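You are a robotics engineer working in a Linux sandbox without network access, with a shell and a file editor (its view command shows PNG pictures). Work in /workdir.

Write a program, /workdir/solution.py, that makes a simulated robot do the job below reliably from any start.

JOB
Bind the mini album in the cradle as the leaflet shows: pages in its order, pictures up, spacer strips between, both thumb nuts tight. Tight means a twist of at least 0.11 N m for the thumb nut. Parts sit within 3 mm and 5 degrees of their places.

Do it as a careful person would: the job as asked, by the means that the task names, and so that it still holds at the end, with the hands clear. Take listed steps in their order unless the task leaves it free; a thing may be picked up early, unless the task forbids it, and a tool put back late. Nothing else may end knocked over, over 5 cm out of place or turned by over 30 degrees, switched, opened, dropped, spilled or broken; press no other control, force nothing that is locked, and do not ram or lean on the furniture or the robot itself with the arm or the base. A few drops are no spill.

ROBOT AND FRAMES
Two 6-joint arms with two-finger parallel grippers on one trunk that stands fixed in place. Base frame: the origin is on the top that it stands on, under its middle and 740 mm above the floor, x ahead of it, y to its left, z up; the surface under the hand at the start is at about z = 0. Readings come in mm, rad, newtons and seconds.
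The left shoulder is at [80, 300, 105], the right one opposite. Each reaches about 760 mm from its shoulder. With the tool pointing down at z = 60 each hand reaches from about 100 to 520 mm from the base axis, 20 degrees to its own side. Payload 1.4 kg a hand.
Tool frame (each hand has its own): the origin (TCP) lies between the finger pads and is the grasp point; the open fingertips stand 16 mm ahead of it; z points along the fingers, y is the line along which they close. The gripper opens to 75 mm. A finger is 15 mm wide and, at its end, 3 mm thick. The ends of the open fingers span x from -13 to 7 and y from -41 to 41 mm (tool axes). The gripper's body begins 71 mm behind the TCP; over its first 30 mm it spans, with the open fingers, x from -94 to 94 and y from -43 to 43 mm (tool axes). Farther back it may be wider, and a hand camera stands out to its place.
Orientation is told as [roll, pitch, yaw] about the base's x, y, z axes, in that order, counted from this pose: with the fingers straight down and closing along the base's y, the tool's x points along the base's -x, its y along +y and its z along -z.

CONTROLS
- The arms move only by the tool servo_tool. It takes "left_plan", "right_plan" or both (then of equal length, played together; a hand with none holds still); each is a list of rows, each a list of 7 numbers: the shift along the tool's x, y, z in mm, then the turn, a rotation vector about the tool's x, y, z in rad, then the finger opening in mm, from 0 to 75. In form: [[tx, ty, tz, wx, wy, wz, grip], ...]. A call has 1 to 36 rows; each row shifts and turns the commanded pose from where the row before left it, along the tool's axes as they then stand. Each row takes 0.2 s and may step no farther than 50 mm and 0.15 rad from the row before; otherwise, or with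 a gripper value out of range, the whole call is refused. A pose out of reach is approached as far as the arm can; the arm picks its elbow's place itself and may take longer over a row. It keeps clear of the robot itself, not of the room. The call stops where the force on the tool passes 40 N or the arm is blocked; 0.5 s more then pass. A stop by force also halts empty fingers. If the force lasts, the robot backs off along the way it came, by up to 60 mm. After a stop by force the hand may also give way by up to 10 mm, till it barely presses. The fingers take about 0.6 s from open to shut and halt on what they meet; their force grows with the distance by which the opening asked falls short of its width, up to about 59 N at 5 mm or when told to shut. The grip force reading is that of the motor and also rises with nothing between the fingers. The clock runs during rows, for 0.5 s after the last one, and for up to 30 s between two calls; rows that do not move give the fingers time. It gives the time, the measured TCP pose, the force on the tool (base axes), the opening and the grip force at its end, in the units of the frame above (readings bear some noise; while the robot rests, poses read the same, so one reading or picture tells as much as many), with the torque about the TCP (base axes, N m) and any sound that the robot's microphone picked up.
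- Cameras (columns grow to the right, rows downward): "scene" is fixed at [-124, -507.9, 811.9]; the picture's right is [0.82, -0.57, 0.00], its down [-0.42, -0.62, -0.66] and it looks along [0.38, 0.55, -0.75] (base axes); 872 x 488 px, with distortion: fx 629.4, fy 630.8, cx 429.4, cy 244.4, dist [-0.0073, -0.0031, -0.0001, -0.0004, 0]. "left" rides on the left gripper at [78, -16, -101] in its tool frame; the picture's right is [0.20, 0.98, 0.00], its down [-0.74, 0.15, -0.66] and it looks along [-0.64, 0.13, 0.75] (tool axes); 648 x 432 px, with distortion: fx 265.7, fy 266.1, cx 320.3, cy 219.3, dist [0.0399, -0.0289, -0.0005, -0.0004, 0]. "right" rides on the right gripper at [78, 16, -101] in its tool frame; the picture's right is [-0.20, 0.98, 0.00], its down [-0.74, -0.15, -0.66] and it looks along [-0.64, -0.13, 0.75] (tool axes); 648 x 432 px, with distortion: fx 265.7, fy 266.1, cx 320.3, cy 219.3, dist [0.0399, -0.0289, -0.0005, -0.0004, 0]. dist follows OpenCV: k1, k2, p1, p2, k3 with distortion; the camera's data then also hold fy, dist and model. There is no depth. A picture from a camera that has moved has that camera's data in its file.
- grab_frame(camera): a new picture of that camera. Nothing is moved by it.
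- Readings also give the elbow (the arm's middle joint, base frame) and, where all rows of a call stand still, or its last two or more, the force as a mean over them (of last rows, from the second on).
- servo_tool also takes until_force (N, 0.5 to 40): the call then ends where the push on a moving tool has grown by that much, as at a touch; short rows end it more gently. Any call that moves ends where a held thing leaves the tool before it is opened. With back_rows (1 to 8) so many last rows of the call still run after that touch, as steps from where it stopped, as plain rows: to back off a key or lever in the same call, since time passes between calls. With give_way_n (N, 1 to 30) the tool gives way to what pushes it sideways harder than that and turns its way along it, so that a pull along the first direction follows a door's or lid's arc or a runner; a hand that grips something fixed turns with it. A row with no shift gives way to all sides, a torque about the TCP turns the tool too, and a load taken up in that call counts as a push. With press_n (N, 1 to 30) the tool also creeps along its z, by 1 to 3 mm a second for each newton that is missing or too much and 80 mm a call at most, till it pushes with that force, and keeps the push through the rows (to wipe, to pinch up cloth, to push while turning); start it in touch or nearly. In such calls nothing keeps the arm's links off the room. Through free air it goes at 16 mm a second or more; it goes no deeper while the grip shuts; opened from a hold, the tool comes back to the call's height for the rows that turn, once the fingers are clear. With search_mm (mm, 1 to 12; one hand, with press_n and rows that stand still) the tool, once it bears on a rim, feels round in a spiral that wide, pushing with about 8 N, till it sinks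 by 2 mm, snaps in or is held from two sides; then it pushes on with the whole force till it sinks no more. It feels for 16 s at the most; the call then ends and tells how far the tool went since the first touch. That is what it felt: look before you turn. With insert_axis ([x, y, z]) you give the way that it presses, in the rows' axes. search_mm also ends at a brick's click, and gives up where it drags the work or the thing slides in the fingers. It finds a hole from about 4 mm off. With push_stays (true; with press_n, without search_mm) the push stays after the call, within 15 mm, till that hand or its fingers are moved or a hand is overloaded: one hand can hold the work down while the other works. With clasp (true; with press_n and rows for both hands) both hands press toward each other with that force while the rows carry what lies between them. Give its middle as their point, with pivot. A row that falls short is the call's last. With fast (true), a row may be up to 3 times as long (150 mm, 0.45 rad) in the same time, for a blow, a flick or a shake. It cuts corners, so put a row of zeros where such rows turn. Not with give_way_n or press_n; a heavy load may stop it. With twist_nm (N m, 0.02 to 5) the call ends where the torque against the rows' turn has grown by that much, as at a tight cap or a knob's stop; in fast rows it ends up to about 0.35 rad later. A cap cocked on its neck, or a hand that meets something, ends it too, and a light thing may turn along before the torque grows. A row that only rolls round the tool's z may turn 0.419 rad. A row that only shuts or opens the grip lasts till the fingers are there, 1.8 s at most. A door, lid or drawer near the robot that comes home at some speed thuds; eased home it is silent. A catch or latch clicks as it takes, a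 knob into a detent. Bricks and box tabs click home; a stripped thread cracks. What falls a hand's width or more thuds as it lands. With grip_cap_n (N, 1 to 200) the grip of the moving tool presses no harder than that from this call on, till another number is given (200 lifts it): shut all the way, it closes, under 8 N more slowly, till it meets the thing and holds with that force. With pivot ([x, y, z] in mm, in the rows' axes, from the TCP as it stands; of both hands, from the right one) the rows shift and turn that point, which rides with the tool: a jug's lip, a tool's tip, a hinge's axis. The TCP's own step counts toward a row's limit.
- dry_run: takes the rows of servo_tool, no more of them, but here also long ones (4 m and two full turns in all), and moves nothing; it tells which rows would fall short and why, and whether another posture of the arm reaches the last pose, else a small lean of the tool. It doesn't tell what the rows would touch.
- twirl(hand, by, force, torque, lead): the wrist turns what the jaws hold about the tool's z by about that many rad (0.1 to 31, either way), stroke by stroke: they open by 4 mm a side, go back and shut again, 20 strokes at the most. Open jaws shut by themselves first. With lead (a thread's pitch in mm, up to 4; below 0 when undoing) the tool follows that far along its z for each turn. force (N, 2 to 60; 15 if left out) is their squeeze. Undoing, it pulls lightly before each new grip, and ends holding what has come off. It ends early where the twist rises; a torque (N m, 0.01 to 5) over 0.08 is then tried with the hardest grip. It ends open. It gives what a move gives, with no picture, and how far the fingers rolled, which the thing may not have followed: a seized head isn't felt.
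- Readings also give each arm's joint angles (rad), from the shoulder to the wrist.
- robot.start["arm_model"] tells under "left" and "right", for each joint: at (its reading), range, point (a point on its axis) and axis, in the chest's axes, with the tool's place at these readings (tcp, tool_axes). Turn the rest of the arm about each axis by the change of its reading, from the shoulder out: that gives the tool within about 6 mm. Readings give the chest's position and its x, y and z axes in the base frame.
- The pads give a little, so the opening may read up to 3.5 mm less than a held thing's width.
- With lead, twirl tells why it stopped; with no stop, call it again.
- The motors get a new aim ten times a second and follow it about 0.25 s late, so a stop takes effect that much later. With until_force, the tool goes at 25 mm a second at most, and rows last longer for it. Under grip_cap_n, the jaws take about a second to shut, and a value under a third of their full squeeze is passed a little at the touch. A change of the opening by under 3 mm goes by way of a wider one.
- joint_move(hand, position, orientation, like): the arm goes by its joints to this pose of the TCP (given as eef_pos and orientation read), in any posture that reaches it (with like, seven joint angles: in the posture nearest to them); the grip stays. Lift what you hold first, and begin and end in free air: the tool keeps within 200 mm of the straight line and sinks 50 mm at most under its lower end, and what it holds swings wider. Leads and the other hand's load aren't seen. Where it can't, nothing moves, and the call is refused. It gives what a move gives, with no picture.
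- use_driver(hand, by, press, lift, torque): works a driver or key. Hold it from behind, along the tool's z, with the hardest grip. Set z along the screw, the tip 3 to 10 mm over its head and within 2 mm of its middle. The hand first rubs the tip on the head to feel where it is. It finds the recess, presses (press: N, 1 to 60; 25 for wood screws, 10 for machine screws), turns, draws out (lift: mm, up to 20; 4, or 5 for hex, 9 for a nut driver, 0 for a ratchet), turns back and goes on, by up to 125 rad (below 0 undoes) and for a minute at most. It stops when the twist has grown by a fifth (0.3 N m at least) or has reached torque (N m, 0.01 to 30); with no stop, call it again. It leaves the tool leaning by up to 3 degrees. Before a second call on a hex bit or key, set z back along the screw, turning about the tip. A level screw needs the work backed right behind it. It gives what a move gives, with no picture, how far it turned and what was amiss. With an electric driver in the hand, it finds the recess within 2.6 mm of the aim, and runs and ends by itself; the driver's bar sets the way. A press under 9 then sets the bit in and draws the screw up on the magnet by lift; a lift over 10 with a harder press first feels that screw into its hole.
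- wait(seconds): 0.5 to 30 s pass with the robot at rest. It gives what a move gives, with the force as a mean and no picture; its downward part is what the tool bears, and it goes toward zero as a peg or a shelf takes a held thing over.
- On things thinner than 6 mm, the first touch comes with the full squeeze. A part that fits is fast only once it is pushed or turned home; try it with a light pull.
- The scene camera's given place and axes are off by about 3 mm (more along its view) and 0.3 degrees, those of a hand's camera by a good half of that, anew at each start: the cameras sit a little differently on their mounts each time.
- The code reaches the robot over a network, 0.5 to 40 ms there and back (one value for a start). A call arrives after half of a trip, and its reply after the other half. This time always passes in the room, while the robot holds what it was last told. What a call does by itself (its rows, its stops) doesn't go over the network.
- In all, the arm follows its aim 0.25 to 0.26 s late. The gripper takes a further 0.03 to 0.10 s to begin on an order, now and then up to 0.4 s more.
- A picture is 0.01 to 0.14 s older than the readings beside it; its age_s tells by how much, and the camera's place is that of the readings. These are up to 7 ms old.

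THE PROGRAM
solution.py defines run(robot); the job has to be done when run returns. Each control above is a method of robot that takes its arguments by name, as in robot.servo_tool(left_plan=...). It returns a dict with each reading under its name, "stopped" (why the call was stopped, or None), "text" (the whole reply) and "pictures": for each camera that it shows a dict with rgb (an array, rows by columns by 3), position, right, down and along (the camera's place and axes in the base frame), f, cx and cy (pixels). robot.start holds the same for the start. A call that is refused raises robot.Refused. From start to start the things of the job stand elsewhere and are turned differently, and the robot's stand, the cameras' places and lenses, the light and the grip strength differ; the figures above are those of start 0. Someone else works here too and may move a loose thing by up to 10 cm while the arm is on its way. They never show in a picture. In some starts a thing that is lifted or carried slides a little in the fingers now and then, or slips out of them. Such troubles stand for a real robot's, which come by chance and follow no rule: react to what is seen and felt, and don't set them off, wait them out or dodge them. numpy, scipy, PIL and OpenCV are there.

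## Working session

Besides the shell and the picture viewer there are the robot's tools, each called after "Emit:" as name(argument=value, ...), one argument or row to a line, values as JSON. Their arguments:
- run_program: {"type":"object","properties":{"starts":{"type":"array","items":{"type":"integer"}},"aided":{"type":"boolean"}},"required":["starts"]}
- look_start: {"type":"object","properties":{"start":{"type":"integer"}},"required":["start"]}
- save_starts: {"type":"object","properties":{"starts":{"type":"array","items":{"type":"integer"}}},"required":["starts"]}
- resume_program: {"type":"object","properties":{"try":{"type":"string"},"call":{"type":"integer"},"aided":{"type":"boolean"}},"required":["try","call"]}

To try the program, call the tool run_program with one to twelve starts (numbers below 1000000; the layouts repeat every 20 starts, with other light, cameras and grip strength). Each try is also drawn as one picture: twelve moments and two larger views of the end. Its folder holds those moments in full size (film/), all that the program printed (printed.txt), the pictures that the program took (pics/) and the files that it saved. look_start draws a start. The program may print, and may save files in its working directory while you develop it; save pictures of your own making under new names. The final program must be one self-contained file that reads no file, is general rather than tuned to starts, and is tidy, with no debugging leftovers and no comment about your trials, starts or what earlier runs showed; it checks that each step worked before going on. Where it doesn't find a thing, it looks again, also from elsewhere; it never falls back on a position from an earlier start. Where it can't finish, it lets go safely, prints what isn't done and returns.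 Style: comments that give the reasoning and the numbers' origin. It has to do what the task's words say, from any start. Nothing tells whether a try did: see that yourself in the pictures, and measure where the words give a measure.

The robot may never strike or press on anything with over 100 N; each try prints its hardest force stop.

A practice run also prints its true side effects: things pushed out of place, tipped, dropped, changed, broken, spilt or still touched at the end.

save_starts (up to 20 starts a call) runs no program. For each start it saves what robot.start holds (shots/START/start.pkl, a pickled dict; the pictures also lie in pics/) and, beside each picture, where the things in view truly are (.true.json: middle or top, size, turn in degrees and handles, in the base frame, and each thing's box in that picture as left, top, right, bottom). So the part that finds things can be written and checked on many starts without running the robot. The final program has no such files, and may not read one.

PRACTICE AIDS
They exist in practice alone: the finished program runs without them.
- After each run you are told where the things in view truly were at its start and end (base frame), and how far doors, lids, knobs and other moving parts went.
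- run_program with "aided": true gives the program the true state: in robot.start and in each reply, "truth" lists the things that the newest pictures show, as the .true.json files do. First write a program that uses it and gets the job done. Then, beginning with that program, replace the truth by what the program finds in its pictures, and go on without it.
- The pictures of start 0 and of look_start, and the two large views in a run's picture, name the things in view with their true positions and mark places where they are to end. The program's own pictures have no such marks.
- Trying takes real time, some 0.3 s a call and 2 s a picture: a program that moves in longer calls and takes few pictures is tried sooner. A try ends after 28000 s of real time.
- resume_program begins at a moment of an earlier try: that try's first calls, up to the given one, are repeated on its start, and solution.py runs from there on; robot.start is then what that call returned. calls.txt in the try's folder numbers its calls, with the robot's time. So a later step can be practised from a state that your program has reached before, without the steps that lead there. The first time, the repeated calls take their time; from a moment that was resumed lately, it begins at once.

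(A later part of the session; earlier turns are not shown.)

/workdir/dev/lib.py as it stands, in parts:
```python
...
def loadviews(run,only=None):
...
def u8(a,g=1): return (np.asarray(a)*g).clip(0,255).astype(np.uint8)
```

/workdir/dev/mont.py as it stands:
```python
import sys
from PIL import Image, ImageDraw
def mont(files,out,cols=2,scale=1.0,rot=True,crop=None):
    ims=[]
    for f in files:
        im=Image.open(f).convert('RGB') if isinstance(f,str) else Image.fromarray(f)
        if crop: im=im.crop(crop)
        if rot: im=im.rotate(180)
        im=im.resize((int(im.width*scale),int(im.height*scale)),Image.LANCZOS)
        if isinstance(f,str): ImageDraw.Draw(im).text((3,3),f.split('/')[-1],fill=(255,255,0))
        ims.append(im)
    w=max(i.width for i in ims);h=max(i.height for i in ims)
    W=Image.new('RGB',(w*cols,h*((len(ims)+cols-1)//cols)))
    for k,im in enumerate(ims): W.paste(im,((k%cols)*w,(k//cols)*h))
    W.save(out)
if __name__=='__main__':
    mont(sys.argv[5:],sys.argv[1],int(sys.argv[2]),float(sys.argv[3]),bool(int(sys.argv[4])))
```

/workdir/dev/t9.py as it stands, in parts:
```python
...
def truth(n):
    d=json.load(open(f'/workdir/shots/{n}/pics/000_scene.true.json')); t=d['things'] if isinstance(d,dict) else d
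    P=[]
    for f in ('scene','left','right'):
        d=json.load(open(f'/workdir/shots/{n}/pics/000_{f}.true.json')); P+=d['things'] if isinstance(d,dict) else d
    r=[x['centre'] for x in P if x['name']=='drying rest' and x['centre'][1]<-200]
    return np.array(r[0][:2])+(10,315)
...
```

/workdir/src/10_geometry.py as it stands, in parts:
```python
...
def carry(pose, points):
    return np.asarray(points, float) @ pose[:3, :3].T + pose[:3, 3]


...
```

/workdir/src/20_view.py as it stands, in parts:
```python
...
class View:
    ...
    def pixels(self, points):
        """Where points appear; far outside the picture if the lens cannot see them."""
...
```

Emit:
run_program(
  starts=[160,161,162,163,164,165,166,167,168,169,170,171],
  aided=true,
)

```text
start 160: the program ran to its end; ended at 841 s after 646 calls; force stops 0; side effects: none; picture: runs/049_start160/film.png
truly, at the start (base frame, mm): binding cradle middle [230.0, 20.0, 23.0], turned -90.0 degrees; post cover middle [225.0, -295.0, 42.0], turned -90.0 degrees; spacer strip middle [182.0, -145.0, 22.0], turned -89.0 degrees; album page middle [335.0, 181.0, 23.0], turned -87.0 degrees; spacer strip middle [236.0, -145.0, 22.0], turned -92.0 degrees; album page middle [225.0, 331.0, 23.0], turned -89.0 degrees; spacer strip middle [290.0, -145.0, 22.0], turned -90.0 degrees; album page middle [335.0, 331.0, 23.0], turned -91.0 degrees; spacer strip middle [344.0, -145.0, 22.0], turned -88.0 degrees; album page middle [225.0, 181.0, 23.0], turned -93.0 degrees; spacer strip middle [398.0, -145.0, 22.0], turned -91.0 degrees; patterned cover middle [335.0, -295.0, 22.0], turned -92.0 degrees; thumb nut middle [360.0, 55.0, 14.0], turned 90.0 degrees; thumb nut middle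 [351.0, -30.0, 14.0], turned -4.0 degrees; drying rest middle [280.0, 335.0, 14.0], turned -90.0 degrees; drying rest middle [280.0, -295.0, 14.0], turned -90.0 degrees
truly, at the end (base frame, mm): binding cradle middle [230.0, 20.0, 23.0], turned -90.0 degrees; post cover middle [230.0, 20.0, 54.0], turned -91.0 degrees; album page middle [230.0, 15.0, 42.0], turned -91.0 degrees; album page middle [230.0, 15.0, 48.0], turned -91.0 degrees; album page middle [230.0, 15.0, 55.0], turned -91.0 degrees; album page middle [230.0, 15.0, 61.0], turned -92.0 degrees; patterned cover middle [230.0, 20.0, 66.0], turned -92.0 degrees; thumb nut middle [250.0, 55.0, 74.0], turned 55.0 degrees; thumb nut middle [248.0, -15.0, 74.0], turned 12.0 degrees; drying rest middle [280.0, 335.0, 14.0], turned -90.0 degrees; drying rest middle [280.0, -295.0, 14.0], turned -90.0 degrees; drying rest middle [280.0, 185.0, 14.0], turned -90.0 degrees; drying rest middle [290.0, -145.0, 14.0], turned -90.0 degrees; napkin middle [208.0, -732.0, 23.0], its own corners [[228.0, -704.0, 2.0], [259.0, -773.0, 20.0], [283.0, -785.0, 47.0], [115.0, -799.0, 0.0]], 27% lying open; project board middle [290.0, 20.0, 4.0], turned -90.0 degrees; pen pot middle [595.0, -535.0, 49.0], turned 90.0 degrees
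twist/turn 0.23/1 0.33/4 0.36/6 0.35/9 0.40/11 0.36/17 0.48/20
twist/turn 0.22/1 0.25/3 0.20/3 0.28/4 0.29/6 0.30/9 0.30/12
The album is bound and both nuts are tight.

start 161: the program ran to its end; ended at 850 s after 677 calls; force stops 0; side effects: none; picture: runs/049_start161/film.png
truly, at the start (base frame, mm): binding cradle middle [248.0, 68.0, 23.0], turned 171.0 degrees; post cover middle [225.0, -245.0, 42.0], turned -90.0 degrees; spacer strip middle [182.0, -95.0, 22.0], turned -89.0 degrees; album page middle [335.0, 231.0, 23.0], turned -87.0 degrees; spacer strip middle [236.0, -95.0, 22.0], turned -92.0 degrees; album page middle [225.0, 381.0, 23.0], turned -89.0 degrees; spacer strip middle [290.0, -95.0, 22.0], turned -90.0 degrees; album page middle [335.0, 381.0, 23.0], turned -91.0 degrees; spacer strip middle [344.0, -95.0, 22.0], turned -88.0 degrees; album page middle [225.0, 231.0, 23.0], turned -93.0 degrees; spacer strip middle [398.0, -95.0, 22.0], turned -91.0 degrees; patterned cover middle [335.0, -245.0, 22.0], turned -92.0 degrees; thumb nut middle [360.0, 105.0, 14.0], turned 90.0 degrees; thumb nut middle [360.0, 35.0, 14.0], turned 90.0 degrees; drying rest middle [280.0, -245.0, 14.0], turned -90.0 degrees; drying rest middle [280.0, 235.0, 14.0], turned -90.0 degrees
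truly, at the end (base frame, mm): binding cradle middle [248.0, 68.0, 23.0], turned 171.0 degrees; post cover middle [249.0, 68.0, 54.0], turned -10.0 degrees; album page middle [253.0, 67.0, 42.0], turned -10.0 degrees; album page middle [253.0, 67.0, 48.0], turned -10.0 degrees; album page middle [254.0, 67.0, 55.0], turned -10.0 degrees; album page middle [254.0, 67.0, 61.0], turned -10.0 degrees; patterned cover middle [249.0, 67.0, 66.0], turned -10.0 degrees; thumb nut middle [286.0, 81.0, 73.0], turned 37.0 degrees; thumb nut middle [217.0, 92.0, 73.0], turned 68.0 degrees; drying rest middle [280.0, 385.0, 14.0], turned -90.0 degrees; drying rest middle [280.0, -245.0, 14.0], turned -90.0 degrees; drying rest middle [280.0, 235.0, 14.0], turned -90.0 degrees; drying rest middle [290.0, -95.0, 14.0], turned -90.0 degrees; napkin middle [208.0, -682.0, 23.0], its own corners [[228.0, -654.0, 2.0], [259.0, -723.0, 20.0], [283.0, -735.0, 47.0], [115.0, -749.0, 0.0]], 27% lying open; project board middle [290.0, 70.0, 4.0], turned -90.0 degrees; pen pot middle [595.0, -485.0, 49.0], turned 90.0 degrees
twist/turn 0.23/1 0.29/4 0.28/6 0.27/8 0.27/10 0.26/11 0.27/12
twist/turn 0.21/1 0.27/4 0.28/6 0.34/9 0.28/12 0.33/14 0.36/17
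The album is bound and both nuts are tight.

start 162: the program ran to its end; ended at 810 s after 637 calls; force stops 0; side effects: none; picture: runs/049_start162/film.png
truly, at the start (base frame, mm): binding cradle middle [230.0, -80.0, 23.0], turned -90.0 degrees; post cover middle [225.0, -395.0, 42.0], turned -90.0 degrees; spacer strip middle [182.0, -245.0, 22.0], turned -89.0 degrees; album page middle [335.0, 81.0, 23.0], turned -87.0 degrees; spacer strip middle [236.0, -245.0, 22.0], turned -92.0 degrees; album page middle [225.0, 231.0, 23.0], turned -89.0 degrees; spacer strip middle [290.0, -245.0, 22.0], turned -90.0 degrees; album page middle [335.0, 231.0, 23.0], turned -91.0 degrees; spacer strip middle [344.0, -245.0, 22.0], turned -88.0 degrees; album page middle [225.0, 81.0, 23.0], turned -93.0 degrees; spacer strip middle [398.0, -245.0, 22.0], turned -91.0 degrees; patterned cover middle [335.0, -395.0, 22.0], turned -92.0 degrees; thumb nut middle [351.0, -28.0, 14.0], turned 14.0 degrees; thumb nut middle [367.0, -130.0, 14.0], turned -36.0 degrees; drying rest middle [290.0, -245.0, 14.0], turned -90.0 degrees; drying rest middle [280.0, 235.0, 14.0], turned -90.0 degrees
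truly, at the end (base frame, mm): binding cradle middle [230.0, -80.0, 23.0], turned -90.0 degrees; post cover middle [230.0, -80.0, 54.0], turned -91.0 degrees; spacer strip middle [248.0, -80.0, 56.0], turned -91.0 degrees; album page middle [230.0, -84.0, 42.0], turned -91.0 degrees; spacer strip middle [249.0, -80.0, 37.0], turned -91.0 degrees; album page middle [230.0, -85.0, 48.0], turned -91.0 degrees; spacer strip middle [249.0, -80.0, 43.0], turned 89.0 degrees; album page middle [230.0, -84.0, 55.0], turned -91.0 degrees; spacer strip middle [249.0, -80.0, 50.0], turned -91.0 degrees; album page middle [229.0, -84.0, 61.0], turned -91.0 degrees; spacer strip middle [249.0, -80.0, 63.0], turned -91.0 degrees; patterned cover middle [230.0, -80.0, 66.0], turned -91.0 degrees; thumb nut middle [249.0, -45.0, 73.0], turned 7.0 degrees; thumb nut middle [248.0, -115.0, 73.0], turned -31.0 degrees; drying rest middle [280.0, -395.0, 14.0], turned -90.0 degrees; drying rest middle [290.0, -245.0, 14.0], turned -90.0 degrees
twist/turn 0.19/1 0.16/1 0.21/2 0.25/2 0.30/3 0.34/6 0.41/8
twist/turn 0.19/0 0.20/0 0.21/1 0.28/3 0.33/5 0.33/8 0.34/10
The album is bound and both nuts are tight.

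start 163: the program ran to its end; ended at 830 s after 655 calls; force stops 0; side effects: none; picture: runs/049_start163/film.png
truly, at the start (base frame, mm): binding cradle middle [280.0, 20.0, 23.0], turned -90.0 degrees; post cover middle [275.0, -295.0, 42.0], turned -90.0 degrees; spacer strip middle [232.0, -145.0, 22.0], turned -89.0 degrees; album page middle [385.0, 181.0, 23.0], turned -87.0 degrees; spacer strip middle [286.0, -145.0, 22.0], turned -92.0 degrees; album page middle [275.0, 331.0, 23.0], turned -89.0 degrees; spacer strip middle [340.0, -145.0, 22.0], turned -90.0 degrees; album page middle [385.0, 331.0, 23.0], turned -91.0 degrees; spacer strip middle [394.0, -145.0, 22.0], turned -88.0 degrees; album page middle [275.0, 181.0, 23.0], turned -93.0 degrees; spacer strip middle [448.0, -145.0, 22.0], turned -91.0 degrees; patterned cover middle [385.0, -295.0, 22.0], turned -92.0 degrees; thumb nut middle [410.0, 55.0, 14.0], turned 90.0 degrees; thumb nut middle [410.0, -15.0, 14.0], turned 90.0 degrees; drying rest middle [330.0, -295.0, 14.0], turned -90.0 degrees; drying rest middle [330.0, 335.0, 14.0], turned -90.0 degrees
truly, at the end (base frame, mm): binding cradle middle [280.0, 20.0, 23.0], turned -90.0 degrees; post cover middle [280.0, 21.0, 54.0], turned -91.0 degrees; spacer strip middle [300.0, 21.0, 63.0], turned -91.0 degrees; album page middle [280.0, 16.0, 42.0], turned -91.0 degrees; spacer strip middle [299.0, 21.0, 37.0], turned -91.0 degrees; album page middle [280.0, 17.0, 48.0], turned -91.0 degrees; spacer strip middle [299.0, 21.0, 50.0], turned -91.0 degrees; album page middle [280.0, 16.0, 55.0], turned -91.0 degrees; spacer strip middle [299.0, 21.0, 43.0], turned 89.0 degrees; album page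 middle [280.0, 17.0, 61.0], turned -91.0 degrees; spacer strip middle [299.0, 21.0, 56.0], turned 89.0 degrees; patterned cover middle [280.0, 21.0, 66.0], turned -91.0 degrees; thumb nut middle [299.0, 55.0, 73.0], turned 52.0 degrees; thumb nut middle [298.0, -15.0, 73.0], turned 92.0 degrees; drying rest middle [330.0, 335.0, 14.0], turned -90.0 degrees; drying rest middle [330.0, -295.0, 14.0], turned -90.0 degrees
twist/turn 0.19/1 0.20/1 0.26/2 0.24/2 0.30/3 0.36/5 0.32/7
twist/turn 0.27/1 0.27/3 0.29/6 0.34/8 0.35/11 0.32/13 0.38/16
The album is bound and both nuts are tight.

start 164: the program ran to its end; ended at 835 s after 658 calls; force stops 0; side effects: none; picture: runs/049_start164/film.png
truly, at the start (base frame, mm): binding cradle middle [280.0, 70.0, 23.0], turned -90.0 degrees; post cover middle [275.0, -245.0, 42.0], turned -90.0 degrees; spacer strip middle [232.0, -95.0, 22.0], turned -89.0 degrees; album page middle [385.0, 231.0, 23.0], turned -87.0 degrees; spacer strip middle [286.0, -95.0, 22.0], turned -92.0 degrees; album page middle [275.0, 381.0, 23.0], turned -89.0 degrees; spacer strip middle [340.0, -95.0, 22.0], turned -90.0 degrees; album page middle [385.0, 381.0, 23.0], turned -91.0 degrees; spacer strip middle [394.0, -95.0, 22.0], turned -88.0 degrees; album page middle [275.0, 231.0, 23.0], turned -93.0 degrees; spacer strip middle [448.0, -95.0, 22.0], turned -91.0 degrees; patterned cover middle [385.0, -245.0, 22.0], turned -92.0 degrees; thumb nut middle [410.0, 105.0, 14.0], turned 90.0 degrees; thumb nut middle [391.0, 34.0, 14.0], turned -76.0 degrees; drying rest middle [330.0, -245.0, 14.0], turned -90.0 degrees; drying rest middle [330.0, 235.0, 14.0], turned -90.0 degrees
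truly, at the end (base frame, mm): binding cradle middle [280.0, 70.0, 23.0], turned -90.0 degrees; post cover middle [280.0, 70.0, 54.0], turned -91.0 degrees; album page middle [280.0, 65.0, 42.0], turned -90.0 degrees; album page middle [280.0, 65.0, 48.0], turned -90.0 degrees; spacer strip middle [300.0, 69.0, 56.0], turned -91.0 degrees; album page middle [280.0, 65.0, 55.0], turned -91.0 degrees; album page middle [280.0, 65.0, 61.0], turned -91.0 degrees; patterned cover middle [280.0, 70.0, 66.0], turned -91.0 degrees; thumb nut middle [300.0, 105.0, 74.0], turned 64.0 degrees; thumb nut middle [299.0, 35.0, 74.0], turned -154.0 degrees; drying rest middle [330.0, 385.0, 14.0], turned -90.0 degrees; drying rest middle [330.0, -245.0, 14.0], turned -90.0 degrees; drying rest middle [330.0, 235.0, 14.0], turned -90.0 degrees; drying rest middle [340.0, -95.0, 14.0], turned -90.0 degrees; napkin middle [258.0, -682.0, 23.0], its own corners [[278.0, -654.0, 2.0], [309.0, -723.0, 20.0], [333.0, -735.0, 47.0], [165.0, -749.0, 0.0]], 27% lying open; project board middle [340.0, 70.0, 4.0], turned -90.0 degrees
twist/turn 0.20/1 0.30/2 0.34/4 0.38/6 0.34/9 0.33/11 0.38/14
twist/turn 0.22/1 0.26/3 0.29/6 0.31/8 0.30/11 0.31/13 0.32/15
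The album is bound and both nuts are tight.

start 165: the program ran to its end; ended at 925 s after 758 calls; force stops 0; side effects: none; picture: runs/049_start165/film.png
truly, at the start (base frame, mm): binding cradle middle [280.0, 70.0, 23.0], turned -90.0 degrees; post cover middle [275.0, -245.0, 42.0], turned -90.0 degrees; spacer strip middle [232.0, -95.0, 22.0], turned -89.0 degrees; album page middle [385.0, 231.0, 23.0], turned -87.0 degrees; spacer strip middle [286.0, -95.0, 22.0], turned -92.0 degrees; album page middle [275.0, 381.0, 23.0], turned -89.0 degrees; spacer strip middle [340.0, -95.0, 22.0], turned -90.0 degrees; album page middle [385.0, 381.0, 23.0], turned -91.0 degrees; spacer strip middle [394.0, -95.0, 22.0], turned -88.0 degrees; album page middle [275.0, 231.0, 23.0], turned -93.0 degrees; spacer strip middle [448.0, -95.0, 22.0], turned -91.0 degrees; patterned cover middle [385.0, -245.0, 22.0], turned -92.0 degrees; thumb nut middle [410.0, 105.0, 14.0], turned 90.0 degrees; thumb nut middle [410.0, 35.0, 14.0], turned 90.0 degrees; drying rest middle [330.0, 235.0, 14.0], turned -90.0 degrees; drying rest middle [330.0, -245.0, 14.0], turned -90.0 degrees
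truly, at the end (base frame, mm): binding cradle middle [280.0, 70.0, 23.0], turned -90.0 degrees; post cover middle [280.0, 71.0, 54.0], turned -91.0 degrees; album page middle [281.0, 67.0, 42.0], turned -91.0 degrees; spacer strip middle [299.0, 70.0, 56.0], turned -91.0 degrees; album page middle [281.0, 66.0, 48.0], turned -91.0 degrees; album page middle [281.0, 65.0, 55.0], turned -91.0 degrees; album page middle [280.0, 66.0, 61.0], turned -92.0 degrees; spacer strip middle [300.0, 70.0, 50.0], turned -92.0 degrees; patterned cover middle [280.0, 70.0, 66.0], turned -92.0 degrees; thumb nut middle [299.0, 35.0, 73.0], turned 48.0 degrees; thumb nut middle [300.0, 105.0, 73.0], turned -46.0 degrees; drying rest middle [330.0, 385.0, 14.0], turned -90.0 degrees; drying rest middle [330.0, -245.0, 14.0], turned -90.0 degrees; drying rest middle [330.0, 235.0, 14.0], turned -90.0 degrees; drying rest middle [340.0, -95.0, 14.0], turned -90.0 degrees; napkin middle [258.0, -682.0, 23.0], its own corners [[278.0, -654.0, 2.0], [309.0, -723.0, 20.0], [333.0, -735.0, 47.0], [165.0, -749.0, 0.0]], 27% lying open
Trouble: the thumb nut is not on its post.
twist/turn 0.23/1 0.32/3 0.32/6 0.29/8 0.33/11 0.36/13 0.42/19
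twist/turn 0.22/1 0.31/3 0.25/6 0.33/8 0.33/10 0.30/10 0.27/11
The album is bound and both nuts are tight.

start 166: the program ran to its end; ended at 842 s after 650 calls; force stops 0; side effects: none; picture: runs/049_start166/film.png
truly, at the start (base frame, mm): binding cradle middle [230.0, 20.0, 23.0], turned -90.0 degrees; post cover middle [225.0, -295.0, 42.0], turned -90.0 degrees; spacer strip middle [182.0, -145.0, 22.0], turned -89.0 degrees; album page middle [335.0, 181.0, 23.0], turned -87.0 degrees; spacer strip middle [236.0, -145.0, 22.0], turned -92.0 degrees; album page middle [225.0, 331.0, 23.0], turned -89.0 degrees; spacer strip middle [290.0, -145.0, 22.0], turned -90.0 degrees; album page middle [335.0, 331.0, 23.0], turned -91.0 degrees; spacer strip middle [344.0, -145.0, 22.0], turned -88.0 degrees; album page middle [225.0, 181.0, 23.0], turned -93.0 degrees; spacer strip middle [398.0, -145.0, 22.0], turned -91.0 degrees; patterned cover middle [335.0, -295.0, 22.0], turned -92.0 degrees; thumb nut middle [360.0, 55.0, 14.0], turned 90.0 degrees; thumb nut middle [365.0, 3.0, 14.0], turned -169.0 degrees; drying rest middle [280.0, -295.0, 14.0], turned -90.0 degrees; drying rest middle [280.0, 335.0, 14.0], turned -90.0 degrees
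truly, at the end (base frame, mm): binding cradle middle [230.0, 20.0, 23.0], turned -90.0 degrees; post cover middle [230.0, 20.0, 54.0], turned -91.0 degrees; album page middle [229.0, 16.0, 42.0], turned -91.0 degrees; album page middle [230.0, 16.0, 48.0], turned -91.0 degrees; album page middle [229.0, 16.0, 55.0], turned -91.0 degrees; album page middle [229.0, 16.0, 61.0], turned -91.0 degrees; patterned cover middle [230.0, 21.0, 66.0], turned -91.0 degrees; thumb nut middle [248.0, -15.0, 74.0], turned 56.0 degrees; thumb nut middle [250.0, 55.0, 74.0], turned 169.0 degrees; drying rest middle [280.0, 335.0, 14.0], turned -90.0 degrees; drying rest middle [280.0, -295.0, 14.0], turned -90.0 degrees; drying rest middle [280.0, 185.0, 14.0], turned -90.0 degrees; drying rest middle [290.0, -145.0, 14.0], turned -90.0 degrees; napkin middle [208.0, -732.0, 23.0], its own corners [[228.0, -704.0, 2.0], [259.0, -773.0, 20.0], [283.0, -785.0, 47.0], [115.0, -799.0, 0.0]], 27% lying open; project board middle [290.0, 20.0, 4.0], turned -90.0 degrees; pen pot middle [595.0, -535.0, 49.0], turned 90.0 degrees
twist/turn 0.22/1 0.23/3 0.26/4 0.22/4 0.21/5 0.27/5 0.33/7
twist/turn 0.25/1 0.26/4 0.30/6 0.31/9 0.32/11 0.35/14 0.35/17
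The album is bound and both nuts are tight.

start 167: the program ran to its end; ended at 646 s after 556 calls; force stops 0; side effects: album nut1 on the floor; picture: runs/049_start167/film.png
truly, at the start (base frame, mm): binding cradle middle [280.0, 20.0, 23.0], turned -90.0 degrees; post cover middle [275.0, -295.0, 42.0], turned -90.0 degrees; spacer strip middle [232.0, -145.0, 22.0], turned -89.0 degrees; album page middle [385.0, 181.0, 23.0], turned -87.0 degrees; spacer strip middle [286.0, -145.0, 22.0], turned -92.0 degrees; album page middle [275.0, 331.0, 23.0], turned -89.0 degrees; spacer strip middle [340.0, -145.0, 22.0], turned -90.0 degrees; album page middle [385.0, 331.0, 23.0], turned -91.0 degrees; spacer strip middle [394.0, -145.0, 22.0], turned -88.0 degrees; album page middle [275.0, 181.0, 23.0], turned -93.0 degrees; spacer strip middle [448.0, -145.0, 22.0], turned -91.0 degrees; patterned cover middle [385.0, -295.0, 22.0], turned -92.0 degrees; thumb nut middle [410.0, 55.0, 14.0], turned 90.0 degrees; thumb nut middle [423.0, -20.0, 14.0], turned 135.0 degrees; drying rest middle [330.0, -295.0, 14.0], turned -90.0 degrees; drying rest middle [330.0, 335.0, 14.0], turned -90.0 degrees
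truly, at the end (base frame, mm): binding cradle middle [280.0, 20.0, 23.0], turned -90.0 degrees; post cover middle [281.0, 19.0, 54.0], turned -90.0 degrees; spacer strip middle [299.0, 19.0, 56.0], turned -90.0 degrees; album page middle [280.0, 15.0, 42.0], turned -90.0 degrees; spacer strip middle [300.0, 20.0, 37.0], turned -90.0 degrees; album page middle [280.0, 15.0, 48.0], turned -90.0 degrees; spacer strip middle [299.0, 20.0, 43.0], turned 90.0 degrees; album page middle [280.0, 14.0, 54.0], turned -90.0 degrees; spacer strip middle [300.0, 20.0, 50.0], turned -90.0 degrees; album page middle [280.0, 15.0, 60.0], turned -90.0 degrees; spacer strip middle [300.0, 20.0, 62.0], turned 90.0 degrees; patterned cover middle [280.0, 19.0, 65.0], turned -90.0 degrees; thumb nut middle [410.0, 55.0, 14.0], turned 90.0 degrees; drying rest middle [330.0, 335.0, 14.0], turned -90.0 degrees; drying rest middle [330.0, -295.0, 14.0], turned -90.0 degrees; drying rest middle [330.0, 185.0, 14.0], turned -90.0 degrees
Trouble: the thumb nut is not on its post.
Trouble: the fingers did not close on the thumb nut.
Trouble: the fingers met something beside the thumb nut.
Trouble: the fingers did not close on the thumb nut.
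Trouble: the fingers did not close on the thumb nut.
Stopped: 5 attempts at the thumb nut have failed.
Not done: thumb nut, thumb nut.

start 168: the program ran to its end; ended at 851 s after 706 calls; force stops 0; side effects: none; picture: runs/049_start168/film.png
truly, at the start (base frame, mm): binding cradle middle [280.0, 70.0, 23.0], turned -90.0 degrees; post cover middle [275.0, -245.0, 42.0], turned -90.0 degrees; spacer strip middle [232.0, -95.0, 22.0], turned -89.0 degrees; album page middle [385.0, 231.0, 23.0], turned -87.0 degrees; spacer strip middle [286.0, -95.0, 22.0], turned -92.0 degrees; album page middle [275.0, 381.0, 23.0], turned -89.0 degrees; spacer strip middle [340.0, -95.0, 22.0], turned -90.0 degrees; album page middle [385.0, 381.0, 23.0], turned -91.0 degrees; spacer strip middle [394.0, -95.0, 22.0], turned -88.0 degrees; album page middle [275.0, 231.0, 23.0], turned -93.0 degrees; spacer strip middle [448.0, -95.0, 22.0], turned -91.0 degrees; patterned cover middle [385.0, -245.0, 22.0], turned -92.0 degrees; thumb nut middle [410.0, 105.0, 14.0], turned 90.0 degrees; thumb nut middle [410.0, 35.0, 14.0], turned 90.0 degrees; drying rest middle [330.0, -245.0, 14.0], turned -90.0 degrees; drying rest middle [330.0, 235.0, 14.0], turned -90.0 degrees
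truly, at the end (base frame, mm): binding cradle middle [280.0, 70.0, 23.0], turned -90.0 degrees; post cover middle [280.0, 70.0, 54.0], turned -91.0 degrees; spacer strip middle [299.0, 69.0, 56.0], turned -92.0 degrees; album page middle [280.0, 65.0, 42.0], turned -91.0 degrees; album page middle [281.0, 66.0, 48.0], turned -91.0 degrees; spacer strip middle [300.0, 70.0, 43.0], turned -91.0 degrees; album page middle [280.0, 65.0, 55.0], turned -92.0 degrees; album page middle [280.0, 66.0, 61.0], turned -92.0 degrees; patterned cover middle [280.0, 69.0, 66.0], turned -91.0 degrees; thumb nut middle [299.0, 35.0, 73.0], turned 56.0 degrees; thumb nut middle [300.0, 105.0, 73.0], turned 65.0 degrees; drying rest middle [330.0, 385.0, 14.0], turned -90.0 degrees; drying rest middle [330.0, -245.0, 14.0], turned -90.0 degrees; drying rest middle [330.0, 235.0, 14.0], turned -90.0 degrees; drying rest middle [340.0, -95.0, 14.0], turned -90.0 degrees; napkin middle [258.0, -682.0, 23.0], its own corners [[278.0, -654.0, 2.0], [309.0, -723.0, 20.0], [333.0, -735.0, 47.0], [165.0, -749.0, 0.0]], 27% lying open
twist/turn 0.18/0 0.22/1 0.21/1 0.30/2 0.32/4 0.33/7 0.42/9
twist/turn 0.22/1 0.22/2 0.28/2 0.31/4 0.33/6 0.37/9 0.40/11
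The album is bound and both nuts are tight.

start 169: the program ran to its end; ended at 832 s after 671 calls; force stops 0; side effects: none; picture: runs/049_start169/film.png
truly, at the start (base frame, mm): binding cradle middle [230.0, -30.0, 23.0], turned -90.0 degrees; post cover middle [225.0, -345.0, 42.0], turned -90.0 degrees; spacer strip middle [182.0, -195.0, 22.0], turned -89.0 degrees; album page middle [335.0, 131.0, 23.0], turned -87.0 degrees; spacer strip middle [236.0, -195.0, 22.0], turned -92.0 degrees; album page middle [225.0, 281.0, 23.0], turned -89.0 degrees; spacer strip middle [290.0, -195.0, 22.0], turned -90.0 degrees; album page middle [335.0, 281.0, 23.0], turned -91.0 degrees; spacer strip middle [344.0, -195.0, 22.0], turned -88.0 degrees; album page middle [225.0, 131.0, 23.0], turned -93.0 degrees; spacer strip middle [398.0, -195.0, 22.0], turned -91.0 degrees; patterned cover middle [335.0, -345.0, 22.0], turned -92.0 degrees; thumb nut middle [360.0, 5.0, 14.0], turned 90.0 degrees; thumb nut middle [360.0, -65.0, 14.0], turned 90.0 degrees; drying rest middle [280.0, 285.0, 14.0], turned -90.0 degrees; drying rest middle [280.0, -345.0, 14.0], turned -90.0 degrees
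truly, at the end (base frame, mm): binding cradle middle [230.0, -30.0, 23.0], turned -90.0 degrees; post cover middle [230.0, -29.0, 54.0], turned -91.0 degrees; spacer strip middle [250.0, -30.0, 63.0], turned -91.0 degrees; album page middle [230.0, -35.0, 42.0], turned -91.0 degrees; spacer strip middle [249.0, -30.0, 50.0], turned -92.0 degrees; album page middle [230.0, -34.0, 48.0], turned -92.0 degrees; spacer strip middle [249.0, -30.0, 43.0], turned -92.0 degrees; album page middle [230.0, -34.0, 55.0], turned -91.0 degrees; album page middle [230.0, -34.0, 61.0], turned -91.0 degrees; spacer strip middle [249.0, -30.0, 56.0], turned -91.0 degrees; patterned cover middle [230.0, -30.0, 66.0], turned -91.0 degrees; thumb nut middle [248.0, -65.0, 73.0], turned 86.0 degrees; thumb nut middle [250.0, 5.0, 73.0], turned 94.0 degrees; drying rest middle [280.0, -345.0, 14.0], turned -90.0 degrees; drying rest middle [280.0, 285.0, 14.0], turned -90.0 degrees; drying rest middle [290.0, -195.0, 14.0], turned -90.0 degrees
twist/turn 0.22/1 0.30/4 0.34/6 0.30/8 0.31/9 0.27/9 0.26/10
twist/turn 0.24/1 0.33/3 0.32/6 0.32/8 0.30/9 0.30/10 0.28/10
The album is bound and both nuts are tight.

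start 170: the program ran to its end; ended at 860 s after 690 calls; force stops 0; side effects: none; picture: runs/049_start170/film.png
truly, at the start (base frame, mm): binding cradle middle [230.0, 20.0, 23.0], turned -90.0 degrees; post cover middle [225.0, -295.0, 42.0], turned -90.0 degrees; spacer strip middle [182.0, -145.0, 22.0], turned -89.0 degrees; album page middle [335.0, 181.0, 23.0], turned -87.0 degrees; spacer strip middle [236.0, -145.0, 22.0], turned -92.0 degrees; album page middle [225.0, 331.0, 23.0], turned -89.0 degrees; spacer strip middle [290.0, -145.0, 22.0], turned -90.0 degrees; album page middle [335.0, 331.0, 23.0], turned -91.0 degrees; spacer strip middle [344.0, -145.0, 22.0], turned -88.0 degrees; album page middle [225.0, 181.0, 23.0], turned -93.0 degrees; spacer strip middle [398.0, -145.0, 22.0], turned -91.0 degrees; patterned cover middle [335.0, -295.0, 22.0], turned -92.0 degrees; thumb nut middle [360.0, 55.0, 14.0], turned 90.0 degrees; thumb nut middle [374.0, -17.0, 14.0], turned 154.0 degrees; drying rest middle [280.0, -295.0, 14.0], turned -90.0 degrees; drying rest middle [280.0, 335.0, 14.0], turned -90.0 degrees
truly, at the end (base frame, mm): binding cradle middle [230.0, 20.0, 23.0], turned -90.0 degrees; post cover middle [230.0, 21.0, 54.0], turned -91.0 degrees; spacer strip middle [249.0, 20.0, 56.0], turned -91.0 degrees; album page middle [230.0, 15.0, 42.0], turned -91.0 degrees; spacer strip middle [249.0, 20.0, 37.0], turned -91.0 degrees; album page middle [230.0, 16.0, 48.0], turned -91.0 degrees; spacer strip middle [250.0, 20.0, 43.0], turned -91.0 degrees; album page middle [230.0, 15.0, 55.0], turned -91.0 degrees; spacer strip middle [249.0, 20.0, 50.0], turned -91.0 degrees; album page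 middle [230.0, 16.0, 61.0], turned -91.0 degrees; patterned cover middle [230.0, 21.0, 66.0], turned -92.0 degrees; thumb nut middle [250.0, 55.0, 73.0], turned 51.0 degrees; thumb nut middle [248.0, -15.0, 73.0], turned 153.0 degrees; drying rest middle [280.0, 335.0, 14.0], turned -90.0 degrees; drying rest middle [280.0, -295.0, 14.0], turned -90.0 degrees; drying rest middle [280.0, 185.0, 14.0], turned -90.0 degrees
twist/turn 0.18/0 0.25/1 0.30/3 0.30/5 0.32/8 0.32/10 0.39/12
twist/turn 0.22/1 0.29/3 0.34/6 0.36/8 0.34/11 0.38/13 0.28/14
The album is bound and both nuts are tight.

start 171: the program ran to its end; ended at 831 s after 653 calls; force stops 0; side effects: none; picture: runs/049_start171/film.png
truly, at the start (base frame, mm): binding cradle middle [230.0, 20.0, 23.0], turned -90.0 degrees; post cover middle [225.0, -295.0, 42.0], turned -90.0 degrees; spacer strip middle [182.0, -145.0, 22.0], turned -89.0 degrees; album page middle [335.0, 181.0, 23.0], turned -87.0 degrees; spacer strip middle [236.0, -145.0, 22.0], turned -92.0 degrees; album page middle [225.0, 331.0, 23.0], turned -89.0 degrees; spacer strip middle [290.0, -145.0, 22.0], turned -90.0 degrees; album page middle [335.0, 331.0, 23.0], turned -91.0 degrees; spacer strip middle [344.0, -145.0, 22.0], turned -88.0 degrees; album page middle [225.0, 181.0, 23.0], turned -93.0 degrees; spacer strip middle [398.0, -145.0, 22.0], turned -91.0 degrees; patterned cover middle [335.0, -295.0, 22.0], turned -92.0 degrees; thumb nut middle [360.0, 55.0, 14.0], turned 90.0 degrees; thumb nut middle [360.0, -15.0, 14.0], turned 90.0 degrees; drying rest middle [280.0, 335.0, 14.0], turned -90.0 degrees; drying rest middle [280.0, -295.0, 14.0], turned -90.0 degrees
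truly, at the end (base frame, mm): binding cradle middle [230.0, 20.0, 23.0], turned -90.0 degrees; post cover middle [230.0, 20.0, 54.0], turned -91.0 degrees; spacer strip middle [249.0, 20.0, 43.0], turned -91.0 degrees; album page middle [230.0, 15.0, 42.0], turned -91.0 degrees; spacer strip middle [249.0, 19.0, 37.0], turned -91.0 degrees; album page middle [230.0, 16.0, 48.0], turned -91.0 degrees; spacer strip middle [248.0, 20.0, 56.0], turned -91.0 degrees; album page middle [230.0, 15.0, 55.0], turned -91.0 degrees; spacer strip middle [249.0, 20.0, 50.0], turned -91.0 degrees; album page middle [229.0, 16.0, 61.0], turned -91.0 degrees; patterned cover middle [229.0, 20.0, 66.0], turned -92.0 degrees; thumb nut middle [248.0, -15.0, 73.0], turned 51.0 degrees; thumb nut middle [250.0, 55.0, 73.0], turned 51.0 degrees; drying rest middle [280.0, 335.0, 14.0], turned -90.0 degrees; drying rest middle [280.0, -295.0, 14.0], turned -90.0 degrees; drying rest middle [280.0, 185.0, 14.0], turned -90.0 degrees
twist/turn 0.27/1 0.30/3 0.31/5 0.38/8 0.37/11 0.40/13 0.42/18
twist/turn 0.28/0 0.31/3 0.32/6 0.32/8 0.34/11 0.37/14 0.41/16
The album is bound and both nuts are tight.
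```

```bash
cd /workdir; ls runs/049_start167; grep -n "TROUBLE\|STATE\|TEXT\|STOP" runs/049_start167/notes.txt | tail -40; echo; awk '/STATE .* thumb nut/{f=1} f' runs/049_start167/notes.txt | head -70 | cut -c1-220
```

```text
calls.txt
film
film.png
notes.txt
pics
printed.txt
solution.py
state_124.pkl
state_157.pkl
state_194.pkl
state_20.pkl
state_235.pkl
state_266.pkl
state_307.pkl
state_330.pkl
state_355.pkl
state_383.pkl
state_53.pkl
state_556.pkl
state_83.pkl
views00.pkl
views01.pkl
views02.pkl
views03.pkl
19:#10 c20 48s STATE 20 post cover
48:#24 c53 86s STATE 53 spacer strip
73:#37 c83 112s STATE 83 red page
109:#55 c124 151s STATE 124 spacer strip
137:#69 c157 188s STATE 157 green page
169:#85 c194 226s STATE 194 spacer strip
206:#103 c235 266s STATE 235 yellow page
233:#116 c266 300s STATE 266 spacer strip
270:#134 c307 339s STATE 307 blue page
290:#143 c330 366s STATE 330 spacer strip
312:#153 c355 397s STATE 355 patterned cover
338:#165 c383 424s STATE 383 thumb nut
358:#175 c408 456s TROUBLE the thumb nut is not on its post
380:#199 c464 528s TROUBLE the fingers did not close on the thumb nut
389:#207 c486 556s TROUBLE the fingers met something beside the thumb nut
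390:#207 c490 564s TEXT servo_tool ['heard: thud, thud']
408:#219 c517 593s TROUBLE the fingers did not close on the thumb nut
426:#231 c549 636s TROUBLE the fingers did not close on the thumb nut
427:#231 c556 646s STATE 556 end

#165 c383 424s STATE 383 thumb nut
#165 c384 424s PLAN thumb nut right 0.03 [-0.99 0. -0.12]
#166 c386 429s lying thumb nut True 0.97 66 [-0.12 -0.06 0.01 -0. 0. 0. ]
#167 c388 431s lying thumb nut True 0.92 66 [-0.08 0.29 0.02 0. -0. -0. ]
#167 c388 431s grasp error [ 0.95 -0.62 -4.64] [3.4 2.1 0.5]
#168 c390 432s lying thumb nut True 0.93 55 [-0.05 -0.03 0.03 0.01 -0.01 0. ]
#168 c390 432s grasp error [ 0.7 -0.28 0.1 ] [5.7 4.3 1.5]
#168 c391 434s shut 18.90 30.6
#169 c392 434s lying thumb nut True 0.79 28 [ 3.12 0.97 0.03 0. -0. -0. ]
#170 c394 435s held thumb nut True 0.93 28 [-0.03 -0.07 -0.27 -0. -0. 0. ] 18.90 [ 1.7 1.3 -0.3]
#171 c396 439s held thumb nut True 0.86 28 [-0. -0.04 -0.02 -0. -0. 0. ] 18.90 [4. 6.4 1. ]
#171 c396 439s album True 0.87 153 0.71 35 [-1.08 -0.68 -0. 0. 0. 0.03] [ 0.07 -0.2 ]
#172 c398 441s held thumb nut True 0.62 29 [-0.06 -0.02 -0.5 -0. -0. 0. ] 18.90 [-0.5 -0.4 1.8]
#172 c398 441s guide 1.39 [57.35] False
#173 c400 442s held thumb nut True 0.61 28 [ 0.04 -0.01 0.32 0. -0. -0. ] 18.90 [1.5 1.5 0.3]
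#173 c400 442s guide 0.28 [49.34] False
#174 c402 444s held thumb nut True 0.68 28 [ 0.02 -0. 0.18 0. -0. -0. ] 18.90 [2.3 1.8 0.9]
#174 c402 444s guide 0.31 [42.46] False
#174 c402 444s lower 0.31 [42.46] False
#175 c408 456s nut True 1 0.50 66 [33.65 22.41 42.5 ] [35.9 21.26 80.38]
#175 c408 456s TROUBLE the thumb nut is not on its post
#181 c424 475s cradle 0.71 299 [-0.54 0.19 -0.17 0.01 0. -0.09]
#181 c424 475s left on album thumb nut 0.49 143 [ 0.93 0.81 1.58 -0.98 0.93 -0. ]
#181 c424 475s search thumb nut 0.95 0.96 [ 0.12 -0.09 -0.37 -0. 0. -0. ]
#181 c424 475s found [('thumb nut', [410.0, 55.0, 8.0]), ('thumb nut', None)]
#193 c450 510s cradle 0.79 480 [ 0.17 -0.06 -0.12 -0.03 -0.04 0.11]
#193 c450 510s search thumb nut 0.96 0.96 [ 0.04 -0.09 -0.3 -0. 0. -0. ]
#193 c450 510s found [('thumb nut', [410.0, 55.0, 8.0]), ('thumb nut', None)]
#193 c450 510s fallen thumb nut [290.16 -7.26 69.26] 0.29
#193 c451 510s PLAN thumb nut left 0.01 [-1. 0. 0.]
#194 c453 519s lying thumb nut True 0.62 66 [-4.01 -6.02 -0. -0. 0. 0. ]
#195 c455 522s lying thumb nut True 0.68 53 [ 4.05 6.12 0. -0. -0. -0. ]
#195 c455 522s grasp error [ 4.62 7.03 -6.99] [ 0.6 -0.2 1.9]
#196 c457 523s lying thumb nut True 0.61 49 [-3.78 -6.4 0.01 0. -0. 0. ]
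#196 c457 523s grasp error [-0.85 -4.03 2.33] [ 4.7 -4.9 1.4]
#197 c459 524s lying thumb nut True 0.66 50 [ 3.66 4.83 0. -0. -0. -0. ]
#197 c459 524s grasp error [ 1.25 3.61 -0.51] [-1.9 3.5 0.7]
#198 c461 525s lying thumb nut True 0.71 51 [-3.55 -5.78 -0. -0. 0. -0. ]
#198 c461 525s grasp error [-2.15 -3.82 0.83] [ 1.4 -1.8 1. ]
#199 c463 526s lying thumb nut True 0.60 53 [ 3.64 0.64 0. -0. 0. 0. ]
#199 c463 526s grasp error [ 2.17 -1.77 0.34] [-3.6 4.3 -2.2]
#199 c464 528s shut 12.00 31.4
#199 c464 528s TROUBLE the fingers did not close on the thumb nut
#205 c481 551s cradle 0.67 289 [-0.23 -0.34 -0.13 -0.01 0. -0.14]
#205 c481 551s left on album thumb nut 0.60 60 [-0.76 -0.35 -3.27 0.27 -0.88 0. ]
#205 c481 551s search thumb nut 0.95 0.96 [ 0.16 -0.11 -0.4 -0. 0. -0. ]
#205 c481 551s found [('thumb nut', [410.0, 55.0, 8.0]), ('thumb nut', [289.0, -15.0, 66.0])]
#205 c482 551s PLAN thumb nut left 0.01 [-1. 0. 0.]
#206 c484 554s lying thumb nut True 0.62 66 [-4.77 3.38 0. -0. -0. -0. ]
#207 c486 556s lying thumb nut True 0.64 66 [-3.26 -4.26 -0. -0. -0. -0. ]
#207 c486 556s grasp error [-3.46 -4.11 -7.56] [ 2.5 -4.9 10.6]
#207 c486 556s TROUBLE the fingers met something beside the thumb nut
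#207 c490 564s TEXT servo_tool ['heard: thud, thud']
#213 c503 581s cradle 0.75 291 [ 0.09 -0.03 -0.08 -0.01 -0.02 0.06]
#213 c503 581s left on album thumb nut 0.68 28 [ 0. -0.04 2.91 0.03 0.35 -0. ]
#213 c503 581s search thumb nut 0.96 0.97 [ 0.15 -0.1 -0.46 -0. 0. -0. ]
#213 c503 581s found [('thumb nut', [410.0, 55.0, 8.0]), ('thumb nut', [281.0, -16.0, 69.0])]
#213 c504 581s PLAN thumb nut left 0.01 [-1. 0. 0.]
#214 c506 584s lying thumb nut True 0.56 66 [-7.43 0.76 -0. 0. 0. -0. ]
#215 c508 587s lying thumb nut True 0.67 49 [-4.1 -3.19 0. 0. -0. -0. ]
#215 c508 587s grasp error [-5.33 -4.53 -3.48] [ 3.7 -3.4 1.8]
#216 c510 588s lying thumb nut True 0.67 46 [-1.06 -6.98 0. -0. -0. -0. ]
#216 c510 588s grasp error [-1.27 -7.9 -0.98] [ 1.7 -2.8 2.7]
#217 c512 589s lying thumb nut True 0.66 44 [ 4.35 4.28 0. -0. 0. -0. ]
#217 c512 589s grasp error [2.93 4.95 0.27] [ 4.3 -5.7 1.9]
#218 c514 590s lying thumb nut True 0.60 53 [-3.23 -3.97 0.01 0. -0. 0. ]
#218 c514 590s grasp error [-0.3 -3.47 2.59] [ 3.9 -6.2 1.1]
#219 c516 592s lying thumb nut True 0.68 53 [ 0.57 -0.8 0.01 0. -0. 0. ]
#219 c516 592s grasp error [-1.35 -1.59 -0.75] [-3.7 6.6 -1.6]
#219 c517 593s shut 0.10 0.0
```

```bash
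cd /workdir; grep -n -B14 -A12 "TROUBLE" runs/049_start165/notes.txt | cut -c1-220; cat dev/lib.py | head -60; cat dev/t5.py
```

```text
331-#168 c389 430s grasp error [0.02 0.13 0.38] [ 6.8 -4. 1.2]
332-#168 c390 431s shut 19.00 26.2
333-#169 c391 431s lying thumb nut True 0.61 28 [ 3.52 -2.34 0.01 0. -0. 0. ]
334-#170 c393 433s held thumb nut True 0.71 28 [ 0. 0. 0.2 -0. -0. -0. ] 19.00 [-8.8 6.8 -2.1]
335-#171 c395 436s held thumb nut True 0.57 28 [ 0. 0.03 0.66 0. -0. -0. ] 19.00 [ 4.9 -3.2 1. ]
336-#171 c395 436s album True 0.93 146 0.95 20 [-0.49 -0.53 -0. 0. -0. -0. ] [-0.4 -0.05]
337-#172 c397 438s held thumb nut True 0.43 28 [ 0. -0.02 -0. -0. -0. -0. ] 19.00 [-1.6 1.8 1.9]
338-#172 c397 438s guide 0.70 [56.76] False
339-#173 c399 439s held thumb nut True 0.50 28 [-0. -0.01 -0.4 -0. -0. 0. ] 19.00 [-0.6 -0.4 1.8]
340-#173 c399 439s guide 0.47 [49.71] False
341-#174 c401 440s held thumb nut True 0.46 28 [-0. 0.01 -0.23 -0. -0. -0. ] 19.00 [-0.1 -0.6 1.9]
342-#174 c401 440s guide 0.70 [42.68] False
343-#174 c401 440s lower 0.70 [42.68] False
344-#175 c407 453s nut True 1 0.33 66 [-31.51 19.67 42.66] [-35.03 19.02 82.07]
345:#175 c407 453s TROUBLE the thumb nut is not on its post
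346-#181 c424 477s cradle 0.65 332 [ 0.54 0.22 -0.09 -0.05 -0.03 0.01]
347-#181 c424 477s left on album thumb nut 0.39 149 [ 0.89 -1.21 -1.92 2.03 1.06 0. ]
348-#181 c424 477s search thumb nut 0.98 0.98 [ 0.14 -0.06 -0.33 0. 0. -0. ]
349-#181 c424 477s search thumb nut 0.94 0.95 [ 0.03 -0.08 -0.26 -0. 0. -0. ]
350-#181 c424 477s found [('thumb nut', [409.0, 106.0, 8.0]), ('thumb nut', [353.0, 132.0, 8.0])]
351-#181 c425 477s PLAN thumb nut left 0.01 [-1. 0. 0.]
352-#182 c427 483s lying thumb nut True 1.00 66 [ 0. -0.12 0. -0. -0. -0. ]
353-#183 c429 486s lying thumb nut True 0.98 66 [ 0.08 -0.05 0.01 -0. -0. -0. ]
354-#183 c429 486s grasp error [-0.15 -0.82 -4.35] [-0.4 0. 1.9]
355-#184 c431 487s lying thumb nut True 0.93 60 [ 0.12 -0.12 0.01 -0. -0. -0. ]
356-#184 c431 487s grasp error [ 0.04 -0.06 -0.13] [-4.1 1.7 0. ]
357-#184 c432 489s shut 18.70 27.6
import glob,pickle,sys
for _f in sorted(glob.glob('/workdir/src/[0-9]*.py')): exec(compile(open(_f).read(),_f,'exec'))
from mont import mont
np.set_printoptions(precision=2,suppress=True,linewidth=200)
def calviews(s):
    am,log=pickle.load(open(f'/workdir/runs/004_start{s}/log.pkl','rb')); _,loc=pickle.load(open(f'/workdir/dev/loc{s}.pkl','rb'))
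    out={}
    for k,h,tag,r,p0,R0,p,R,i in loc:
        if tag in('small','rot'): continue
        c=View(log[k][2]['pictures'][h]); c.pose=frame(R,p); c.r=r; c.h=h; c.tag=tag; out[k]=c
    return out
def overlay(view,items,sc=4,pad=12,gain=1.3,rot=True,box=None):
    """items: (rows,pose)"""
    uvs=[view.pixels(carry(T,r[:,:3])) for r,T in items]
    a=np.vstack(uvs); a=a[np.all((a>0)&(a<view.size),1)]
    lo=np.maximum(a.min(0)-pad,0).astype(int); hi=np.minimum(a.max(0)+pad,view.size).astype(int)
    if box: lo,hi=np.array(box[:2]),np.array(box[2:])
    im=cv2.resize(np.clip(view.rgb[lo[1]:hi[1],lo[0]:hi[0]]*gain,0,255).astype(np.uint8),None,fx=sc,fy=sc,interpolation=cv2.INTER_CUBIC)
    for k,uv in enumerate(uvs):
        for p in uv[view.shows(uv)]: cv2.circle(im,tuple(np.round(((p-lo+.5)*sc-.5)*16).astype(int)),14,[(0,255,0),(255,0,255),(0,255,255)][k%3],-1,cv2.LINE_AA,4)
    return im[::-1,::-1].copy() if rot else im
def loadviews(run,only=None):
    import os
    L=sum((pickle.load(open(f,'rb')) for f in sorted(glob.glob(f'/workdir/runs/{run}/views*.pkl'))),[]); out=[]
    for k,d in enumerate(L):
        if only is not None and k not in only: out.append(None); continue
        v=View.__new__(View); v.rgb=cv2.imdecode(d['rgb'],1).astype(np.float32); v.soft=cv2.GaussianBlur(v.rgb,(0,0),.6); v.size=np.array(v.rgb.shape[1::-1])
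        v.focal,v.centre,v.dist=d['lens']; v.free=np.unpackbits(d['free']).reshape(v.rgb.shape[:2]); v.index=k
        for a in d:
            if a not in('rgb','lens','free'): setattr(v,a,d[a])
        out.append(v)
    return out
def u8(a,g=1): return (np.asarray(a)*g).clip(0,255).astype(np.uint8)
from lib import *
import pickle
exec(open('/workdir/dev/hooks.py').read().split("ROBOT = None")[0])
class _U(pickle.Unpickler):
    def persistent_load(self, pid): return None if pid in('@robot','@none') else globals()[pid]
def state(run,c): return _U(open(f'/workdir/runs/{run}/state_{c}.pkl','rb')).load()
if __name__=='__main__':
    run='032_start20'; job=state(run,313); V=loadviews(run,{135,139,140,142})
    A=job.album; top=A.parts[-1]; print(A.pose, job.mat)
    ims=[]
    for k in (135,139,140,142):
        v=V[k]; print(k,v.eye,v.tool[:3,3]); 
        if k==139: print([ (t['name'],t['centre'],t['yaw'],t['tilt'],t['foot_top_z']) for t in v.truth if 'cover' in t['name'] or 'cradle' in t['name'] or 'nut' in t['name']])
        nut=job.nuts[0]; pn=A.pose@shift(35,19,41); pt=A.place_of(top,32.6)
        items=[(top.edges(carry(inverse(pt),v.eye)),pt),(A.marks(carry(inverse(A.pose),v.eye),35),A.pose),(nut.edges(carry(inverse(pn),v.eye)),pn)]
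        im=overlay(v,items,sc=3); ims.append(im); print(im.shape)
    h=max(i.shape[0] for i in ims); w=max(i.shape[1] for i in ims)
    ims=[np.pad(i,((0,h-i.shape[0]),(0,w-i.shape[1]),(0,0))) for i in ims]
    cv2.imwrite('/workdir/pics/t5.png',np.vstack([np.hstack(ims[:2]),np.hstack(ims[2:])])[...,::-1])
```

```bash
cd /workdir; export PYTHONPATH=$PYTHONPATH:/workdir/dev; cat > /tmp/v1.py <<'E'
from lib import *
ims=[]
for run in ('049_start167','049_start165'):
    ks=[169,170,172,173,174,175]
    V=loadviews(run,set(ks)); row=[]
    for k in ks:
        v=V[k]
        t=v.truth if not isinstance(v.truth,dict) else v.truth['things']
        print(run,k,v.where,v.call,v.tool[:3,3],[(x['centre'],x['tilt'],x['foot_top_z']) for x in t if 'nut' in x['name']])
        c=v.pixels(carry(v.tool,(0,0,12 if k!=175 else 40))).astype(int)
        im=u8(v.rgb[max(c[1]-50,0):c[1]+50,c[0]-50:c[0]+50],1.3)[::-1,::-1]
        row.append(cv2.resize(im,(400,400),interpolation=cv2.INTER_CUBIC))
    ims+= [np.hstack(row[:3]),np.hstack(row[3:])]
cv2.imwrite('pics/v1.png',np.vstack(ims)[...,::-1])
E
python /tmp/v1.py; sed -n 395,412p runs/049_start167/calls.txt | cut -c1-250
```

```text
049_start167 169 see_lying<take 392 [422.5  -20.15  27.23] [([410.0, 55.0, 14.0], 0, [8.0, 20.0]), ([424.0, -19.0, 16.0], 0, [10.0, 22.0])]
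049_start167 170 see_held<take 394 [423.61 -19.25  46.03] [([410.0, 55.0, 14.0], 0, [8.0, 20.0]), ([425.0, -18.0, 35.0], 1, [29.0, 41.0])]
049_start167 172 see_held<thread 398 [301.16 -17.19 107.51] [([410.0, 55.0, 14.0], 0, [8.0, 20.0]), ([300.0, -16.0, 96.0], 0, [90.0, 102.0])]
049_start167 173 see_held<thread 400 [300.32 -18.39  99.84] [([410.0, 55.0, 14.0], 0, [8.0, 20.0]), ([299.0, -17.0, 89.0], 0, [83.0, 95.0])]
049_start167 174 see_held<thread 402 [300.78 -18.59  93.14] [([410.0, 55.0, 14.0], 0, [8.0, 20.0]), ([300.0, -17.0, 82.0], 0, [76.0, 88.0])]
049_start167 175 see_nut<_logged_nut 408 [302.08 -15.69 112.01] [([410.0, 55.0, 14.0], 0, [8.0, 20.0]), ([291.0, -8.0, 77.0], 92, [64.0, 89.0])]
049_start165 169 see_lying<take 391 [409.88  35.11  27.09] [([410.0, 105.0, 14.0], 0, [8.0, 20.0]), ([411.0, 34.0, 17.0], 0, [11.0, 23.0])]
049_start165 170 see_held<take 393 [410.47  34.33  45.1 ] [([410.0, 105.0, 14.0], 0, [8.0, 20.0]), ([412.0, 33.0, 35.0], 1, [29.0, 41.0])]
049_start165 172 see_held<thread 397 [295.91 106.12 108.5 ] [([410.0, 105.0, 14.0], 0, [8.0, 20.0]), ([297.0, 105.0, 98.0], 0, [92.0, 104.0])]
049_start165 173 see_held<thread 399 [296.29 106.41 101.05] [([410.0, 105.0, 14.0], 0, [8.0, 20.0]), ([298.0, 105.0, 90.0], 0, [84.0, 96.0])]
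049_start165 174 see_held<thread 401 [296.08 106.53  93.79] [([410.0, 105.0, 14.0], 0, [8.0, 20.0]), ([297.0, 105.0, 83.0], 0, [77.0, 89.0])]
049_start165 175 see_nut<_logged_nut 407 [299.11 106.58 113.71] [([410.0, 105.0, 14.0], 0, [8.0, 20.0]), ([354.0, 131.0, 14.0], 0, [8.0, 20.0])]
395 439.0 s servo_tool
396 439.0 s grab_frame
397 440.8 s servo_tool
398 440.8 s grab_frame
399 442.2 s servo_tool
400 442.2 s grab_frame
401 443.6 s servo_tool
402 443.6 s grab_frame
403 448.7 s servo_tool
404 449.6 s servo_tool
405 450.7 s servo_tool
406 452.0 s servo_tool
407 455.8 s servo_tool
408 455.9 s grab_frame
409 457.1 s servo_tool
410 458.2 s servo_tool
411 459.4 s servo_tool
412 461.8 s servo_tool
```

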